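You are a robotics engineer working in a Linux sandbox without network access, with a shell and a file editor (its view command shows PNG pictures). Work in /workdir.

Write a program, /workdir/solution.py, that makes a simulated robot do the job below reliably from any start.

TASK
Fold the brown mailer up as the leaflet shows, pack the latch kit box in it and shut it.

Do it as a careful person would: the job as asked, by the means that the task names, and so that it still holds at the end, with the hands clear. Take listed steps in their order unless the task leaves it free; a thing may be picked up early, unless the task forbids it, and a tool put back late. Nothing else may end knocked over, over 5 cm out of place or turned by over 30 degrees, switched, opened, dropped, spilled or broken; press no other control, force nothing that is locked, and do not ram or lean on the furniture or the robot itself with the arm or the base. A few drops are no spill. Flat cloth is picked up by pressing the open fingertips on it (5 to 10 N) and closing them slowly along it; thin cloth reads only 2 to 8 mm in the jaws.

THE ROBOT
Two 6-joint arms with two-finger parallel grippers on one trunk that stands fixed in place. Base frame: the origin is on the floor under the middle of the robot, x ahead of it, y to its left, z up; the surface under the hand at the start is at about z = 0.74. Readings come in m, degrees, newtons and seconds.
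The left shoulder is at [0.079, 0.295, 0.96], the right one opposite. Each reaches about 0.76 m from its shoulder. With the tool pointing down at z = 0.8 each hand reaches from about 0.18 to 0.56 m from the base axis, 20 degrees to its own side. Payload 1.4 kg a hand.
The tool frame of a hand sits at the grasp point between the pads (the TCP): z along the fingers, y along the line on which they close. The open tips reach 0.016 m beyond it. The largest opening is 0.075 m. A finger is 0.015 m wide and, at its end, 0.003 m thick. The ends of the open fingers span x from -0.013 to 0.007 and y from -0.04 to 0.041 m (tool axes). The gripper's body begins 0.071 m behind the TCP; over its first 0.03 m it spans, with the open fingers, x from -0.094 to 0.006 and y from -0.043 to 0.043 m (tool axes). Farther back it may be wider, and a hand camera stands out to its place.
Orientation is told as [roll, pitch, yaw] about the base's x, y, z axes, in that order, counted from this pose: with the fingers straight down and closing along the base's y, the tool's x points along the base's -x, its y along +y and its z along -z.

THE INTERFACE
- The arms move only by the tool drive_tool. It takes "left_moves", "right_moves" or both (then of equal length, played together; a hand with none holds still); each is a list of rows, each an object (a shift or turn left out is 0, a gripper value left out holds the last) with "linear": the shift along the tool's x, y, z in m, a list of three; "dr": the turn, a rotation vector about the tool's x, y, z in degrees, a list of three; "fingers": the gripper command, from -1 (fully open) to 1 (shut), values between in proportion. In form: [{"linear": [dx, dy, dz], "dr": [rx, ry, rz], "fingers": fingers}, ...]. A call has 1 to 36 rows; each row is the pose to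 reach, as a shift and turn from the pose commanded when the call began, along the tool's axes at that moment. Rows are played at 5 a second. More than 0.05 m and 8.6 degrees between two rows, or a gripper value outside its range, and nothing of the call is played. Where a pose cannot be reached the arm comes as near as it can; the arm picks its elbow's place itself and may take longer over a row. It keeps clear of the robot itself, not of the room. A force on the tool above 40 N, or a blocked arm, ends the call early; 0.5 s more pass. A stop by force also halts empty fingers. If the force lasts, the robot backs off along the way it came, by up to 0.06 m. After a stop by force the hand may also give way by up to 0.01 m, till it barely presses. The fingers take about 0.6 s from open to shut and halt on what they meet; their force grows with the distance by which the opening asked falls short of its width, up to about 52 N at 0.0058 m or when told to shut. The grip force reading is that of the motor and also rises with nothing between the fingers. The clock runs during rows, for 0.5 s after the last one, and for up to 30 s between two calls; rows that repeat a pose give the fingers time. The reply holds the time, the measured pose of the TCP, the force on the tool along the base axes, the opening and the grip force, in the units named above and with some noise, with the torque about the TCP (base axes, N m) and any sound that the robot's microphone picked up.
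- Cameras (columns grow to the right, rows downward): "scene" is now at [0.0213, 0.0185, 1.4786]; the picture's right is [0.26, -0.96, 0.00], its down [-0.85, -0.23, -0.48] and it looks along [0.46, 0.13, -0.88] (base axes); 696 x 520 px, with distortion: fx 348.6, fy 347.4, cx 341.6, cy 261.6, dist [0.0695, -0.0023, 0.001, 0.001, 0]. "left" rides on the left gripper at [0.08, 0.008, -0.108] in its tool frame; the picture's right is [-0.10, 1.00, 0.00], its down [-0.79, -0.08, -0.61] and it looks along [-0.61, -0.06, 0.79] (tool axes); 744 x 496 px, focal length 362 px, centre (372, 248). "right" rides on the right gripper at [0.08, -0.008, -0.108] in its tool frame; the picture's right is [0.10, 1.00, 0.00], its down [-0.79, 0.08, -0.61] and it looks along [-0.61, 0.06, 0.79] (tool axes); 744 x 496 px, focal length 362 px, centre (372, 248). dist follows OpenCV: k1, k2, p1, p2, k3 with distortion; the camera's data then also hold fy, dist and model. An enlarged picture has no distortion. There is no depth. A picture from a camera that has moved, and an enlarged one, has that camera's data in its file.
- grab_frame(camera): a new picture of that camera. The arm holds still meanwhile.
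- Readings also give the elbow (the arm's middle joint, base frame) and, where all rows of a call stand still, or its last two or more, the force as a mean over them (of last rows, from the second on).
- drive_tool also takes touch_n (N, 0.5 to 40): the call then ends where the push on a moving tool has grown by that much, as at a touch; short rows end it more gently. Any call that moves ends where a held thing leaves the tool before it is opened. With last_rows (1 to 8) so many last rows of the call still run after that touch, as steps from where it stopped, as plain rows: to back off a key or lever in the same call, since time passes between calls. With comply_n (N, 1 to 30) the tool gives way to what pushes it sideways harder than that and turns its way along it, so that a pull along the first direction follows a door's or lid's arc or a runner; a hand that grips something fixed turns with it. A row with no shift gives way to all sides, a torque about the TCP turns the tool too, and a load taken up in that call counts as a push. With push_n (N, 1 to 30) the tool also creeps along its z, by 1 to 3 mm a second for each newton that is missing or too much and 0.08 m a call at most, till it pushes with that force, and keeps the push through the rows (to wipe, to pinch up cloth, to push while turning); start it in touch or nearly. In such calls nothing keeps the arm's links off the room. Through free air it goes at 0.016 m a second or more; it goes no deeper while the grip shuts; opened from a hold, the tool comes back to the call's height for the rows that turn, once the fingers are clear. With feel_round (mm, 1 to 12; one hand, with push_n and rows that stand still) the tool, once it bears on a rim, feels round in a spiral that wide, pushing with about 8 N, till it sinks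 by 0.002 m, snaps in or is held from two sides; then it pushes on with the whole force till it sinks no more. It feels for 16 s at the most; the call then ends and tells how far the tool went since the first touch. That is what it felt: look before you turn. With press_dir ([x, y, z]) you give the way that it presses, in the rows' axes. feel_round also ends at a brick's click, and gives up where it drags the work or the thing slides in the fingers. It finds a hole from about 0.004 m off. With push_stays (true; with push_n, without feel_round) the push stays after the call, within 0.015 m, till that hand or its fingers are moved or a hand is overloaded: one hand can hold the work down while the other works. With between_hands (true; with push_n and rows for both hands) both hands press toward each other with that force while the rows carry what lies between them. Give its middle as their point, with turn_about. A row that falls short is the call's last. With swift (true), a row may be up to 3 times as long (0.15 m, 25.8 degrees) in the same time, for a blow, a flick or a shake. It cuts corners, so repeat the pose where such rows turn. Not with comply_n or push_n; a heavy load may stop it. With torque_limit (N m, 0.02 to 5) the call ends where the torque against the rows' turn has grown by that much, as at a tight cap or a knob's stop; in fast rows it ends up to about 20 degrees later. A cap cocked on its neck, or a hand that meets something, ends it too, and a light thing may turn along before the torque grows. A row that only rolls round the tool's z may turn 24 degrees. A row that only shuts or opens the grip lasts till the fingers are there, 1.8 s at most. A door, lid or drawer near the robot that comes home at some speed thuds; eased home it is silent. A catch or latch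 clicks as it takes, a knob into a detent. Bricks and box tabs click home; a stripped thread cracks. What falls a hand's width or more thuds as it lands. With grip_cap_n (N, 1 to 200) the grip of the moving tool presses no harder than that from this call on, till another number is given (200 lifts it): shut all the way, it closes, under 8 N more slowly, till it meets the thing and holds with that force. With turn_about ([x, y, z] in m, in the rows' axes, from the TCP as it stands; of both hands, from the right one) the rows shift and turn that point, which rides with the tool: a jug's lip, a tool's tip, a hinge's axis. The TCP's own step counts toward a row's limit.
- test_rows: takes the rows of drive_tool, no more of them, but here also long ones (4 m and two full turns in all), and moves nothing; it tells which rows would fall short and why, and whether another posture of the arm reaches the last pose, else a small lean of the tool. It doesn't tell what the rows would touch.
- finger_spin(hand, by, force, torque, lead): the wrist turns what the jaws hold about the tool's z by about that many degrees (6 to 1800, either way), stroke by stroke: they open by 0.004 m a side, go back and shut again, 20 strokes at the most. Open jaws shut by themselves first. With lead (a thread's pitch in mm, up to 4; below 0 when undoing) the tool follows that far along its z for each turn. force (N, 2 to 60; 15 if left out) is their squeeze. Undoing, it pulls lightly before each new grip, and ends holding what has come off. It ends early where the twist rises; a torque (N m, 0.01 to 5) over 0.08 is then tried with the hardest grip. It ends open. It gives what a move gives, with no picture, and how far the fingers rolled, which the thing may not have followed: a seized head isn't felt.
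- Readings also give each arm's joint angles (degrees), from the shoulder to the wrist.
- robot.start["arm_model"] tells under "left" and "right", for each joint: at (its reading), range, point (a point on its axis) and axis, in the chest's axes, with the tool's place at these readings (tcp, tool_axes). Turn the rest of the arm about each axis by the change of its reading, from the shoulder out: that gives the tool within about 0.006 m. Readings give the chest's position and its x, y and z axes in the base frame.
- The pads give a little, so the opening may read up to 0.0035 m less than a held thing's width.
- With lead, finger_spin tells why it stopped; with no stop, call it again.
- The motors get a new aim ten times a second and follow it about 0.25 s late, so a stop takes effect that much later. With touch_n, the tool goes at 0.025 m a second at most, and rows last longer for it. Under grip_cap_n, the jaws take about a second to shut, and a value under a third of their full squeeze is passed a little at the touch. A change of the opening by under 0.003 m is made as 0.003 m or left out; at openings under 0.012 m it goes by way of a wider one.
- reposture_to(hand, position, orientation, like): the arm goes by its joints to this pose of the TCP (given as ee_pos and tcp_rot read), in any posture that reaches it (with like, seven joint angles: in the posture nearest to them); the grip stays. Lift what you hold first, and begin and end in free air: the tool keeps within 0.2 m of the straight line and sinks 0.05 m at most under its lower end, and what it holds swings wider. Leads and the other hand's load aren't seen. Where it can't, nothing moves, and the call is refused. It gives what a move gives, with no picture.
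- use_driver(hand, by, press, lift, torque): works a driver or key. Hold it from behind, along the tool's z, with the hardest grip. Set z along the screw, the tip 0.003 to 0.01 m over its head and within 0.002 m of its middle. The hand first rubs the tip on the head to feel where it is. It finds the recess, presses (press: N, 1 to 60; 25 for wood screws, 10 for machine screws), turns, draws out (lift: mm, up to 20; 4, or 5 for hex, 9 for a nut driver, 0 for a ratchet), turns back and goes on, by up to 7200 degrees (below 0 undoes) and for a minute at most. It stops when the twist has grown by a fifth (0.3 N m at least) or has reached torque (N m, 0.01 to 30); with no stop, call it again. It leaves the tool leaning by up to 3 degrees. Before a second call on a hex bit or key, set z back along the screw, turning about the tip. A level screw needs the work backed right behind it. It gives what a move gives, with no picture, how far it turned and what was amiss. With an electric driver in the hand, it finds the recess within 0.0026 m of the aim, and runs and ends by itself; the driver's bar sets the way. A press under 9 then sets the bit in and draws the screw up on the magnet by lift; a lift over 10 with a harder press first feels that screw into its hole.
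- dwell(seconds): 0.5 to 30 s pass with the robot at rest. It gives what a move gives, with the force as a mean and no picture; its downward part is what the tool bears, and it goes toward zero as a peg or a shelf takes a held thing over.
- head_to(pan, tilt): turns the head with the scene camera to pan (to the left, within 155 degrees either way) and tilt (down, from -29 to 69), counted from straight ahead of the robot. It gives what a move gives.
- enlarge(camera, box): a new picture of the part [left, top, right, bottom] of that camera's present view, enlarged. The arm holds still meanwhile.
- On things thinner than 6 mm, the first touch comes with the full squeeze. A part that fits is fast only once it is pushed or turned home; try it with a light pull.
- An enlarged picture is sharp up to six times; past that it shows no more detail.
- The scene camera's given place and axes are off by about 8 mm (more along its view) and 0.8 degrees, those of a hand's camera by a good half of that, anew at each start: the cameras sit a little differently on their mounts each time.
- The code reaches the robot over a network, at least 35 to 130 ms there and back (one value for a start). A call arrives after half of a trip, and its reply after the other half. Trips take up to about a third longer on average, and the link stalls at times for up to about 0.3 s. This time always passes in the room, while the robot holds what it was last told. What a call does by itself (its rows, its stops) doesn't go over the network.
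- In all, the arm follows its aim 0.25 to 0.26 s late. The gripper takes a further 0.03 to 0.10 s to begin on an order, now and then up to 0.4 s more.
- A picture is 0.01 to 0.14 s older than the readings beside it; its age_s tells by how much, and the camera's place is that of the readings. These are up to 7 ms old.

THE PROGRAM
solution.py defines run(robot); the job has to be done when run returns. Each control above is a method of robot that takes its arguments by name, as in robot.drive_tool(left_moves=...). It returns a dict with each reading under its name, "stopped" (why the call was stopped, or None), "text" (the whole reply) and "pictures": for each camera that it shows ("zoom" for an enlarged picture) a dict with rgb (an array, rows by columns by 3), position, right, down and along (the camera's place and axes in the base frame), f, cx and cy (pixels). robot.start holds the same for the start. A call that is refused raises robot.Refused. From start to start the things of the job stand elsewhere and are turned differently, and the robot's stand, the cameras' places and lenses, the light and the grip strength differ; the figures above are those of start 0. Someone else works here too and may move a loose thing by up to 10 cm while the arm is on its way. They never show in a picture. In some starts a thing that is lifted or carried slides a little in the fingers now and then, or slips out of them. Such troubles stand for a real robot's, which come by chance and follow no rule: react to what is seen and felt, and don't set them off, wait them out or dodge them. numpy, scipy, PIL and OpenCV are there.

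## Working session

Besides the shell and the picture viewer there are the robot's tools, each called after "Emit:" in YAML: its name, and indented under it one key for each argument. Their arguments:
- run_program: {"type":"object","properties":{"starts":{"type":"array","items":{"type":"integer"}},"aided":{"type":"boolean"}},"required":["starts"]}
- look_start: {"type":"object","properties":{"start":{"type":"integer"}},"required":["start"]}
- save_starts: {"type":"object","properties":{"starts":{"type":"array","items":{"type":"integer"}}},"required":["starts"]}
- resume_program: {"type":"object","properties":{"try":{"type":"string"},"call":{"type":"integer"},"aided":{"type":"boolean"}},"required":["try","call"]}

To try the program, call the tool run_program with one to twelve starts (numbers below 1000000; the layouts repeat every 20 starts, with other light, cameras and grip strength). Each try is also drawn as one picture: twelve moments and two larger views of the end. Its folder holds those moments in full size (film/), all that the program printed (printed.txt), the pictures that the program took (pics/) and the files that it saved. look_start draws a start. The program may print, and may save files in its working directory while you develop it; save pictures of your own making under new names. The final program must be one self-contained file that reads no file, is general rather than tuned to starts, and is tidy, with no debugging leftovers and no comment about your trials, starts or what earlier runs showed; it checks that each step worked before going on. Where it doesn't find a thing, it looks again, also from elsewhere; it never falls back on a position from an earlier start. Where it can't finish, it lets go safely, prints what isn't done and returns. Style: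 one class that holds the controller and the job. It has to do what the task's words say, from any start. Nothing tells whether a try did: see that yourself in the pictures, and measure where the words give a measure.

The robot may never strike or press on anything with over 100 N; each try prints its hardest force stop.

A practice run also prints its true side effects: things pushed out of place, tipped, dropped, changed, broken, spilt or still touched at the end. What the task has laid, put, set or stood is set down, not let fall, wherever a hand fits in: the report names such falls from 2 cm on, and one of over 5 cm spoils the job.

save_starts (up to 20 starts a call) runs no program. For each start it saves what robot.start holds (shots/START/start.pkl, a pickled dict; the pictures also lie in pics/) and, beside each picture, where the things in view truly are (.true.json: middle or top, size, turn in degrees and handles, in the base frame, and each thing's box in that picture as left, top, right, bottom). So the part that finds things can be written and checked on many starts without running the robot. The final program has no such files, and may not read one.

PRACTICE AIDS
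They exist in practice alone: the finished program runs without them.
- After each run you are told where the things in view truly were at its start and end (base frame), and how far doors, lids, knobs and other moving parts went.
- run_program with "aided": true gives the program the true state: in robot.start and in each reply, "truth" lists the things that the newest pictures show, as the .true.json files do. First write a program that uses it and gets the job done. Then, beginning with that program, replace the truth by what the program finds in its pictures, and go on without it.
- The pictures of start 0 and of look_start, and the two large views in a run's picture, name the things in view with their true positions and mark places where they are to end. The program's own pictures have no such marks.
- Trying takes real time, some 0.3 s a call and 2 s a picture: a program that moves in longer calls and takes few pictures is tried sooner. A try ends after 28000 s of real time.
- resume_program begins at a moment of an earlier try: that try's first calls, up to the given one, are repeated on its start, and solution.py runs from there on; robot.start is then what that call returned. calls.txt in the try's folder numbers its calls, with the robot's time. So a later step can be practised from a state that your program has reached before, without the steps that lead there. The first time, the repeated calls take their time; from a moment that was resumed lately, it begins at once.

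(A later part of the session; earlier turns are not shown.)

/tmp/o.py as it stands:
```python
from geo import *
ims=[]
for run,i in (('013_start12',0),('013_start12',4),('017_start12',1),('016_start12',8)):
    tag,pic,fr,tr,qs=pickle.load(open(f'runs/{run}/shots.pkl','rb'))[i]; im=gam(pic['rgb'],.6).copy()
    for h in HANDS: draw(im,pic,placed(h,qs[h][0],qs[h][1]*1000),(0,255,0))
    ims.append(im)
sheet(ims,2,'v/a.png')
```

```bash
cd /workdir; ls exp; cat exp/prep.py; cat geo.py; cat vt.py; cat o.py; cat show.py; cat tl.py
```

```text
b1.py
b2.py
cal.py
d1.py
d2.py
e1.py
e2.py
e3.py
f1.py
k1.py
k2.py
l1.py
l2.py
p1.py
p2.py
prep.py
r1.py
r2.py
s1.py
s2.py
s3.py
s4.py
s5.py
s6.py
s7.py
t1.py
w1.py
w2.py
def experiment(j):
    j.park(*HANDS, opening=75)
    j.find_blank()
    for h in HANDS:
        j.calibrate(h); j.park(h)
    j.clear_kit(); j.square_up()
    j.park(*HANDS, opening=75)
    j.find_blank(); print(j.frame*[1000,1000,57.3])
    for h in HANDS:
        j.calibrate(h); j.park(h)
    j.save('sq')
    j.snap('flat')
"""offline geometry helpers: rough hand shapes, mailer panels, clearance"""
from tl import *
import glob
exec(''.join(open(f).read() for f in sorted(glob.glob('src/[0-8]*.py'))))
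np.set_printoptions(precision=1, suppress=True, linewidth=200)
START=pickle.load(open('shots/12/start.pkl','rb'))
def links(arm,q):
    R,s=np.eye(3),np.zeros(3); out=[]
    for i in range(6):
        p=R@arm.points[i]+s; R=R@turn(arm.axes[i]*(q[i]-arm.at[i])); s=p-R@arm.points[i]; out.append((R,s))
    return out
from scipy.spatial import ConvexHull
def box(x,y,z): return np.array([(a,b,c) for a in x for b in y for c in z],float)
def cyl(a,b,r,n=10):
    a,b=np.array(a,float),np.array(b,float); d=unit(b-a); e=unit(np.cross(d,[.3,.5,.8])); f=np.cross(d,e)
    return np.array([p+r*(e*np.cos(t)+f*np.sin(t)) for p in (a,b) for t in np.arange(n)*2*np.pi/n])
def shapes(hand,op):
    """(name, link index, convex vertices in tool mm at j5=90,j6=0)"""
    S=[]
    for s in (1,-1):
        h=op/2
        S.append(('tip',5,np.vstack([box((-4,7),(s*h,s*(h+3)),(15,)),box((-15,7),(s*h,s*(h+7)),(-10,))])))
        S.append(('finger',5,np.vstack([box((-15,7),(s*h,s*(h+7)),(-10,)),box((-80,7),(s*h,s*(h+28)),(-62,-71))])))
    cy=8 if hand=='left' else -8
    S+=[('body',5,box((-94,6),(-43,43),(-71,-101))),('motor',5,cyl((-44,0,-101),(-44,0,-140),31)),
        ('stalk',5,cyl((-14,0,-115),(80,cy,-115),7,6)),('camera',5,box((68,98),(cy-13,cy+13),(-102,-130))),
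        ('l5',4,box((-80,-12),(-30,30),(-135,-195))),('l4',3,box((-140,-80),(-31,31),(-135,-200))),('l4b',3,np.vstack([box((-110,-80),(-31,31),(-190,)),cyl((-44,-35,-240),(-44,35,-240),35)])),
        ('fore',2,np.vstack([cyl((-44,-38,-240),(-44,38,-240),35),cyl((0,-32,-296),(0,32,-296),30),cyl((202,-45,-296),(202,45,-296),40)]))]
    return S
ARMS={h:read_arm(START,h) for h in HANDS}
for h,a in ARMS.items():
    a.q0=solve_joints(a,np.array([.4,-.3*SIDE[h],.9]),TOOL_DOWN,a.at,as_read=True)[0]; a.L0=links(a,a.q0); a.tcp0,a.T0=chain(a,a.q0)[:2]
def placed(hand,q,op):
    a=ARMS[hand]; L=links(a,q); out=[]
    for n,i,V in shapes(hand,op):
        W=a.tcp0+V@a.T0.T/1000; (R0,s0),(R,s)=a.L0[i],L[i]
        out.append((n,(W-s0)@R0@R.T+s))
    return out
def draw(im,pic,parts,col):
    for n,W in parts:
        px=project(pic,W); cv2.polylines(im,[cv2.convexHull(np.clip(px,-5e3,5e3).astype(np.int32))],True,col,1,cv2.LINE_AA)
import mujoco
PANELS={'front':[(-90,-59),(-90,-121.8),(90,-121.8),(90,-59)],'back':[(-90,59),(-90,121.9),(90,121.9),(90,59)],
 'lid':[(-82.2,121.9),(-82.2,236.5),(82.2,236.5),(82.2,121.9)],'tuck':[(-77.3,236.5),(-77.3,275),(-60,293.5),(60,293.5),(77.3,275),(77.3,236.5)],
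 'front_ear':[(90,-62),(90,-120.3),(119,-118.3),(144,-104.5),(144,-66),(140,-62)],'back_ear':[(90,62),(90,120.3),(119,118.3),(144,104.5),(144,66),(140,62)],
 'outer':[(93.2,-60.6),(156.3,-60.6),(156.3,60.6),(93.2,60.6)],'top':[(156.3,-56.5),(163.1,-56.5),(163.1,56.5),(156.3,56.5)],'inner':[(163.1,-56.5),(223.5,-53.5),(223.5,53.5),(163.1,56.5)],
 'wing':[(82,124),(91,125.5),(100,131),(109,139),(118,149),(127,160),(135.5,173),(135.5,212),(82.2,230.5)]}
def gjk(A,B):
    """distance of two convex vertex sets (Frank-Wolfe on the difference), 0 if touching"""
    from scipy.optimize import nnls
    S=[A[0]-B[0]]; v=S[0]
    for _ in range(25):
        w=A[(A@v).argmin()]-B[(B@v).argmax()]
        if v@v-v@w<1e-7*1+1e-3*(v@v): break
        S.append(w); M=np.array(S).T
        l=nnls(np.vstack([M,np.ones(len(S))*10]),np.array([0,0,0,10.]))[0]; l/=l.sum(); v=M@l; S=[s for s,x in zip(S,l) if x>1e-9]
        if v@v<1e-8: return 0.
    return float(np.sqrt(v@v))
def nearest(P,Q,cap=.06):
    best=(cap,'-')
    for n,A in P:
        lo,hi=A.min(0),A.max(0)
        for m,B in Q:
            if np.linalg.norm(np.maximum(0,np.maximum(lo-B.max(0),B.min(0)-hi)))<best[0]:
                d=gjk(A,B)
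                if d<best[0]: best=(d,n+'/'+m)
    return best
def mailer(frame,left,right):
    out=[]
    for s,ang in ((-1,left),(1,right)):
        for n,o in PANELS.items():
            if s<0 and n in('front','back','lid','tuck'): continue
            R,t=folded(n,ang); V=np.vstack([lifted(o,0),lifted(o,CARD)])@R.T+t
            out.append(('LR'[s>0]+n,to_base(frame,V*[s,1,1])))
    return out
ROBOT=[('plate',box((-.2,.168),(-.4,.4),(.6,.838)))]+[('foot',cyl((.06,y,.84),(.06,y,1.0),.05)) for y in(.3,-.3)]
def check(x=.37,y=.03,angles={},left_angles=None,skip=('tip',),**goals):
    j=MailerJob.__new__(MailerJob); j.frame=np.array([x,y,-np.pi/2]); P={}; txt=''
    M=mailer(j.frame,{**angles,**(left_angles or {})},angles)
    for h,g in goals.items():
        a=ARMS[h]; q,miss=solve_joints(a,*j.in_base(h,g)[:2],a.at); P[h]=placed(h,q,g[2])
        z=min((W[:,2].min()-TABLE,n) for n,W in P[h] if n not in('tip','finger')); r=nearest(P[h],ROBOT); m=nearest([p for p in P[h] if p[0] not in skip],[p for p in M if p[1][:,2].max()>TABLE+.004])
        txt+=f"{h[0]} {np.degrees(q).round(0).astype(int)}"+(f" MISS{miss*1000:.0f}" if miss>.001 else '')+f" z {z[0]*1000:.0f}:{z[1]} rob {r[0]*1000:.0f}:{r[1]} card {m[0]*1000:.0f}:{m[1]} | "
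    if len(P)==2: d=nearest(P['left'],P['right'],.15); txt+=f"hands {d[0]*1000:.0f}:{d[1]}"
    return txt
G=goal;O=leaning

def score(h,g,angles,left_angles=None,other=None,x=.36,y=.03,skip=('tip',),ignore=()):
    """least margins: (miss, joint margin deg, table, robot, card, hands), names"""
    j=MailerJob.__new__(MailerJob); j.frame=np.array([x,y,-np.pi/2]); a=ARMS[h]
    q,miss=solve_joints(a,*j.in_base(h,g)[:2],a.at)
    if miss>.001: return None
    P=placed(h,q,g[2]); z=min(W[:,2].min()-TABLE for n,W in P if n not in('tip','finger'))
    if z<.004: return None
    M=[p for p in mailer(j.frame,{**angles,**(left_angles or {})},angles) if p[1][:,2].max()>TABLE+.004 and p[0] not in ignore]
    r=nearest(P,ROBOT,.03); m=nearest([p for p in P if p[0] not in skip],M,.03); d=nearest(P,other,.04) if other else (.04,'')
    return np.array([np.degrees(np.minimum(q-a.limits[:,0],a.limits[:,1]-q).min()),z*1000,r[0]*1000,m[0]*1000,d[0]*1000]),m[1]
def parts(h,g,x=.36,y=.03):
    j=MailerJob.__new__(MailerJob); j.frame=np.array([x,y,-np.pi/2]); a=ARMS[h]
    return placed(h,solve_joints(a,*j.in_base(h,g)[:2],a.at)[0],g[2])
def scan(hands,steps,cands,top=12,cap=(15,20,20,12,25),**kw):
    """steps(cand) -> list of (goal, angles, left_angles); rank by the worst capped margin"""
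    from multiprocessing import Pool
    global _job
    def _job(c):
        worst=np.full(5,99.); name=''
        for h in hands:
            for g,A,B,*o in steps(c):
                if h=='left' and B is not None: A,B=({**A,**B},A)
                s=score(h,g,A,B,other=o[0].get(h) if o else None,**kw)
                if s is None: return None
                if s[0][3]<worst[3]: name=s[1]
                worst=np.minimum(worst,s[0])
                if worst.min()<=0: return None
        m=np.minimum(worst/cap,1); return m.min()+.1*m.mean(),c,worst,name
    with Pool() as p: R=[r for r in p.map(_call,cands,chunksize=4) if r]
    R.sort(key=lambda r:-r[0]); print(len(R),'of',len(cands),' margins: joint table robot card hands')
    for r in R[:top]: print(r[1],r[2].round(0),r[3])
def _call(c): return _job(c)
import itertools
def path(h,goals,angles,left_angles=None,x=.415,y=.03,skip=(),n=6,ignore=()):
    j=MailerJob.__new__(MailerJob); j.frame=np.array([x,y,-np.pi/2]); a=ARMS[h]; q=a.at
    M=[p for p in mailer(j.frame,{**angles,**(left_angles or {})},angles) if p[1][:,2].max()>TABLE+.004 and p[0] not in ignore]
    for g0,g1 in zip(goals,goals[1:]):
        out=[]; ms=0
        for s in np.linspace(0,1,n):
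            g=G(g0[0]+s*(g1[0]-g0[0]),turn(s*turn_vector(g1[1]@g0[1].T))@g0[1],g0[2]+s*(g1[2]-g0[2]))
            q,miss=solve_joints(a,*j.in_base(h,g)[:2],q); ms=max(ms,miss)
            d=nearest([p for p in placed(h,q,g[2]) if p[0] not in skip],M); out.append((round(d[0]*1000),round(s,1),d[1]))
        print(g1[0],np.degrees(q).round().astype(int),min(out),'MISS%.0f'%(ms*1000) if ms>.001 else '')
BOX=dict(front=89,back=89,outer=90,top=90,inner=90,front_ear=90,back_ear=90)
"""offline vision test helpers"""
from geo import *
import time
NAME={'F':'front','B':'back','lid':'lid','tuck':'tuck'}
for s,h in (('L','left'),('R','right')):
    NAME.update({f'e{s}F':h+' front_ear',f'e{s}B':h+' back_ear','o'+s:h+' outer','t'+s:h+' top','i'+s:h+' inner','w'+s:h+' wing'})
exec([l for l in open('src/90_dev.py') if l.startswith('SHORT')][0])
def true_creases(truth): return {NAME[SHORT[n[13:]]]:t['now'] for n,t in truth.items() if n[13:] in SHORT}
def overlay(view,frame,cr):
    im=np.ascontiguousarray(gam(view.picture['rgb'],.75)); im[view.clear==0]=im[view.clear==0]*[.6,.6,1]
    _,_,px,out,ol=visible_edges(view,frame,cr); s=support(view,frame,cr)
    for p,o,v in zip(px,ol,s): cv2.circle(im,(int(p[0]*16),int(p[1]*16)),20,((0,255,0) if o else (0,255,255)) if v>.45 else (255,0,0),-1,cv2.LINE_AA,4)
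    return im
def old_shots(runs,cp='runs/069_start0/cp_left.pkl'):
    d=pickle.load(open(cp,'rb'))[1]; j=MailerJob.__new__(MailerJob); j.arms=d['arms']; last={n:0. for n in NAME.values()}
    for r in runs:
        for tag,pic,frame,truth,hands in pickle.load(open(f'runs/{r}_start0/shots.pkl','rb')):
            j.joints=lambda h:hands[h][0]; j.reply={h+'_opening':hands[h][1] for h in HANDS}
            last={**last,**true_creases(truth)}
            yield tag,make_view(pic,j.capsules()),frame,last,truth
from vt import *
rng=np.random.default_rng(0)
for k,(tag,view,frame,cr,truth) in enumerate(old_shots(['069','071','073','074','076'])):
    if k not in (4,9,12,15,17,21,23,27): continue
    f0,c0=refine(view,frame,cr,(12,8,5,3,3)); bad=[]
    t=time.time()
    for n in cr:
        wrong={**cr,n:0. if cr[n]>30 else 85.}
        f,c=fit_mailer(view,f0+rng.normal(0,1,3)*[.004,.004,.03],[wrong],[n])
        if abs(c[n]-cr[n])>7 or np.abs(f-f0)[:2].max()>.002: bad.append((n,round(c[n]),round(cr[n]),round(np.abs(f-f0)[:2].max()*1000),round(support(view,f,c).mean(),2)))
    t=(time.time()-t)/16
    g=search_mailer(view.picture,f0+[.07,.07,0],cr)
    print(k,tag,'%.2fs'%t,'%.2f'%support(view,f0,c0).mean(),'search',(g-f0)*[1000,1000,57.3],bad)
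from tl import *
import os
if os.path.exists('v/a.png'): os.remove('v/a.png')
run=sorted(glob.glob('runs/*'))[-1] if len(sys.argv)<2 or sys.argv[1]=='-' else 'runs/'+sys.argv[1]
S=pickle.load(open(run+'/shots.pkl','rb'))
if len(sys.argv)>2: S=eval('[S[i] for i in np.r_[%s]]'%sys.argv[2])
n=len(S); cols=2 if n<=4 else 3 if n<=9 else 4
sheet([gam(s[1]['rgb'],.75) for s in S],cols,'v/a.png',{2:.9,3:.7,4:.55}[cols],[s[0] for s in S]); print(run,n)
import numpy as np, pickle, cv2, glob, json, sys
from PIL import Image
def sheet(ims,cols,path,scale=1.0,labels=None):
    out=[]
    for i,im in enumerate(ims):
        im=np.ascontiguousarray(im)
        if scale!=1: im=cv2.resize(im,None,fx=scale,fy=scale,interpolation=cv2.INTER_AREA)
        else: im=im.copy()
        if labels: 
            cv2.putText(im,str(labels[i]),(4,16),0,0.5,(0,0,0),3); cv2.putText(im,str(labels[i]),(4,16),0,0.5,(255,255,0),1)
        out.append(im)
    h=max(i.shape[0] for i in out); w=max(i.shape[1] for i in out)
    rows=(len(out)+cols-1)//cols
    S=np.zeros((rows*h,cols*w,3),np.uint8)
    for i,im in enumerate(out): S[i//cols*h:i//cols*h+im.shape[0],i%cols*w:i%cols*w+im.shape[1]]=im
    Image.fromarray(S).save(path)
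def gam(im,g=0.6): return (255*(im/255.)**g).astype(np.uint8)
```

```bash
cd /workdir; ls runs | tail -20; ls runs/$(ls runs | tail -1); ls -t exp | head -12; ls shots | head -30; nproc; free -g
```

```text
057_start0
058_start0
059_start0
060_start0
061_start0
062_start0
063_start0
064_start0
065_start0
066_start0
067_start0
068_start0
069_start0
070_start0
071_start0
072_start0
073_start0
074_start0
075_start0
076_start0
calls.txt
cp_tucked.pkl
film
film.png
pics
printed.txt
shots.pkl
solution.py
w2.py
w1.py
l2.py
l1.py
b2.py
r2.py
r1.py
b1.py
f1.py
e1.py
k2.py
k1.py
0
1
10
11
12
13
14
15
16
17
18
19
2
3
4
5
6
7
8
9
2
               total        used        free      shared  buff/cache   available
Mem:               3           0           3           0           0           3
Swap:              0           0           0
```

```bash
cd /workdir; sed -i 's/^def score(h,g/def margins(h,g/; s/s=score(h,g,A,B/s=margins(h,g,A,B/' geo.py; export OMP_NUM_THREADS=1; time python3 o.py; for f in f1 b1 b2 r1 r2 l1 l2 w1 w2; do echo "--- $f"; cat exp/$f.py; done
```

```text
4 carried 0.28s 0.90 search [  0.3  -0.5 178.9] []
9 ears 0.29s 0.93 search [-1.5 -5.3 -1.1] []
12 under 0.29s 0.93 search [-3.9 -9.5 -0.6] [('left front_ear', 82, 90, 0, np.float64(0.93)), ('left back_ear', 82, 90, 0, np.float64(0.93))]
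15 box 0.30s 0.93 search [ -8.5 -10.8  -1.5] [('left front_ear', 82, 90, 0, np.float64(0.94)), ('left back_ear', 100, 90, 0, np.float64(0.93)), ('right front_ear', 99, 90, 0, np.float64(0.93)), ('right back_ear', 99, 90, 0, np.float64(0.95)), ('right inner', 103, 90, 0, np.float64(0.93))]
17 packed 0.30s 0.95 search [ -13.4 -375.9  -89.6] [('left front_ear', 82, 90, 0, np.float64(0.93)), ('left back_ear', 100, 90, 0, np.float64(0.93)), ('right front_ear', 82, 90, 0, np.float64(0.94)), ('right back_ear', 100, 90, 0, np.float64(0.94)), ('right inner', 103, 89, 0, np.float64(0.95)), ('right wing', -8, 0, 0, np.float64(0.96))]
21 w2 0.31s 0.95 search [ -2.8 -10.8  -5. ] [('left front_ear', 82, 90, 0, np.float64(0.95)), ('left back_ear', 100, 90, 0, np.float64(0.95)), ('left inner', 104, 97, 0, np.float64(0.95)), ('right front_ear', 80, 90, 0, np.float64(0.95)), ('right back_ear', 98, 90, 0, np.float64(0.96)), ('right top', 99, 90, 0, np.float64(0.95)), ('right inner', 102, 89, 0, np.float64(0.97))]
23 creased 0.31s 0.87 search [-24.2 -13.5  -1.4] [('tuck', 54, 47, 0, np.float64(0.82)), ('left front_ear', 82, 90, 0, np.float64(0.88)), ('left back_ear', 100, 90, 0, np.float64(0.88)), ('left top', 99, 83, 0, np.float64(0.88)), ('right front_ear', 80, 90, 0, np.float64(0.87)), ('right back_ear', 97, 90, 0, np.float64(0.87)), ('right top', 100, 90, 0, np.float64(0.88)), ('right inner', 103, 89, 0, np.float64(0.89))]
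27 shut 0.30s 0.97 search [-5.4 -4.6  0.1] [('left front_ear', 104, 90, 1, np.float64(0.97)), ('left back_ear', 82, 90, 0, np.float64(0.97)), ('left top', 102, 83, 0, np.float64(0.96)), ('left inner', 114, 97, 0, np.float64(0.96)), ('left wing', 68, 89, 0, np.float64(0.97)), ('right back_ear', 80, 90, 1, np.float64(0.96)), ('right top', 103, 90, 1, np.float64(0.96)), ('right wing', 72, 89, 0, np.float64(0.97))]
--- f1
def experiment(j):
    j.load('038_start0/cp_front.pkl'); j.verbose=1
    hand,other='right','left'
    axes = turn([np.radians(12), 0, 0]) @ leaning(180, 15, 0)
    def at(angle, push=1.0):
        slope = np.radians(max(78, angle))
        face = folded("front", {"front": angle})[0]
        place = (on_panel("front", (65, -121.8, 0), front=angle) + 12 * np.array([0, np.cos(slope), -np.sin(slope)]))
        force = push * face @ [0, 0, np.interp(angle,(80,135,150),(0,3.5,6))]
        return pad(place, axes, 40, force, facing=-1), face
    j.locate()
    j.hold(other, 40, 34, 17, 36)
    j.move(right=[G(at(70)[0][0]+[0,-5,50],axes,40),at(70,0)[0]])
    j.sweep(hand, at, [70,100,125,138,146,152,158,162])
    j.reply=j.robot.dwell(seconds=15); j.note('!over')
    j.move(60, **{hand: [at(b, max(b - 95,0) / 65)[0] for b in range(150, 74, -15)]})
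    j.note('back75')
    j.move(**{hand: [goal(at(70)[0][0] + [0, -5, 60], axes, 40)]})
    j.release(other); j.note('!front')
    j.save('front')
    j.reply=j.robot.dwell(seconds=30); j.note('later')
    j.clamp('right'); j.note('clamp'); j.unclamp('right'); j.note('off')
--- b1
def experiment(j):
    j.load('022_start0/cp_sq.pkl')
    j.raise_front('right','left'); j.locate(); j.save('front'); j.verbose=1
    j.raise_back('left','right'); j.save('back')
--- b2
def experiment(j):
    j.load('063_start0/cp_front.pkl'); j.verbose=1
    j.raise_back('left','right'); j.park(*HANDS); j.locate(); j.save('back'); j.verbose=0
    j.take_lid('left',80)
    j.frame=np.array([.405,.03,-np.pi/2]); j.move(40,left=[j.by_lid()]); j.locate(); j.move(left=[j.by_lid(0,8)]); j.note('!carried')
    j.reach(right=G((200,60,90),O(190,58,-80)))
    j.fold_ear('right','back',87); j.fold_ear('right','front',84)
    j.take_lid('right',87); j.leave_lid('left'); j.locate()
    j.reach(left=G((200,60,90),O(190,58,-80)))
    j.fold_ear('left','back',87); j.fold_ear('left','front',84); j.note('!ears')
    j.save('ears')
    j.locate(); j.right_front('left'); j.roll('left','right',76); j.save('left')
    j.locate(); j.take_lid('left',87); j.leave_lid('right'); j.locate(); j.roll('right','left',86)
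    j.leave_lid('left'); j.park(*HANDS); j.locate(); j.note('!box'); j.save('box')
--- r1
def experiment(j):
    j.load('065_start0/cp_ears.pkl'); j.verbose=0
    j.locate(); j.move(left=[j.by_lid(0,8)])
    j.right_front('right'); j.note('!front')
    j.roll('right','left',j.by_lid)
    j.save('rolled')
--- r2
def experiment(j):
    j.load('067_start0/cp_squeezed.pkl'); j.lenient=True
    ax=O(90,33,-90); P=j.where('right')
    for cap,f in ((8,12),(15,22),(25,30)):
        j.grip('right',0,cap)
        P=j.where('right')
        j.move(20,right=[G(P-[0,0,3],ax,0,(0,0,-f))]*2); j.snap(f'cap {cap}'); print(j.reply['text'][-300:] if 'click' in j.reply['text'] else '', j.reply['right_grasp_force'])
        j.move(right=[G(j.where('right'),ax,0)])
    j.grip('right',14); j.snap('eased'); j.grip('right',40); j.snap('open')
--- l1
def fine(j,tag,h='right'):
    a=j.angles(); s=h[0].upper()
    print(tag,'o%.1f t%.1f i%.1f sum%.1f'%(a['o'+s],a['t'+s],a['i'+s],a['o'+s]+a['t'+s]+a['i'+s]),'op%.1f'%(j.reply[h+'_opening']*1000),'g',j.reply[h+'_grasp_force'],j.where(h),np.array(j.reply[h+"_ft_force"])@turn([0,0,j.frame[2]])*[SIDE[h],1,1],'tilt',j.robot.truth['brown mailer']['tilt'],'clk',j.clicks)
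def experiment(j):
    j.load('069_start0/cp_left.pkl')
    j.locate(); j.take_lid('left',87); j.leave_lid('right')
    j.frame=np.array([.42,.03,-np.pi/2]); j.move(40,left=[j.by_lid()]); j.locate(); j.move(left=[j.by_lid(0,8)]); j.note('carried')
    j.roll('right','left',86); j.save('closed'); j.clicks=0
    print({k:v for k,v in j.robot.truth['brown mailer'].items()}); print([n for n in j.robot.truth]); print(j.robot.truth['brown mailer right inner wall'] if 'brown mailer right inner wall' in j.robot.truth else '')
    fine(j,'closed')
    place=j.where('right'); axes=O(90,33,-90)
    j.grip('right',0,5); fine(j,'grip5')
    for f in (4,8,12,16):
        j.move(20,right=[G(place,axes,0,(0,.25*f,-f))]*2); fine(j,f'f{f}')
--- l2
def experiment(j):
    j.load('070_start0/cp_closed.pkl'); j.clicks=0
    axes=O(90,45,-90)
    j.move(30,right=[G((88.5,-5,14),O(90,33,-90),14),G((88.5,25,18),axes,14)]); fine(j,'tilted')
    j.move(30,right=[G((88.5,25,16),axes,9)])
    j.grip('right',0,3); fine(j,'grip')
    for w,f in ((10,4),(8,8),(8,12),(8,16),(8,20),(8,25)):
        j.move(20,right=[G((88.5,25,w),axes,0,(0,0,-f))]*2); fine(j,f'f{f}')
    j.snap('palm')
    j.move(20,right=[G((88.5,25,12),axes,0)]); fine(j,'off')
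    j.grip('right',25); j.move(right=[G(np.array((88.5,25,12))-100*axes[:,2],axes,25)]); fine(j,'out')
    j.leave_lid('left'); j.park(*HANDS); j.locate(); j.note('!box'); j.save('box')
--- w1
def experiment(j):
    j.load('071_start0/cp_box.pkl')
    j.pack(); print(j.robot.truth['latch kit box']); j.park('right'); j.locate(); j.save('packed')
    j.verbose=1
    j.take_lid('left',89); j.fold_wing('right',144); j.note('!w1'); j.save('wing1')
    j.verbose=0
    j.take_lid('right',89,True); j.leave_lid('left'); j.locate(); j.fold_wing('left',144); j.note('!w2'); j.save('wings')
--- w2
def experiment(j):
    j.load('074_start0/cp_tuck.pkl'); j.verbose=1
    j.tuck_in('right'); j.save('tucked'); j.press_lid('right'); j.park('right'); j.note('!shut')
    j.reply=j.robot.dwell(seconds=30); j.note('!later')
real	0m41.062s
user	0m40.863s
sys	0m0.159s
```

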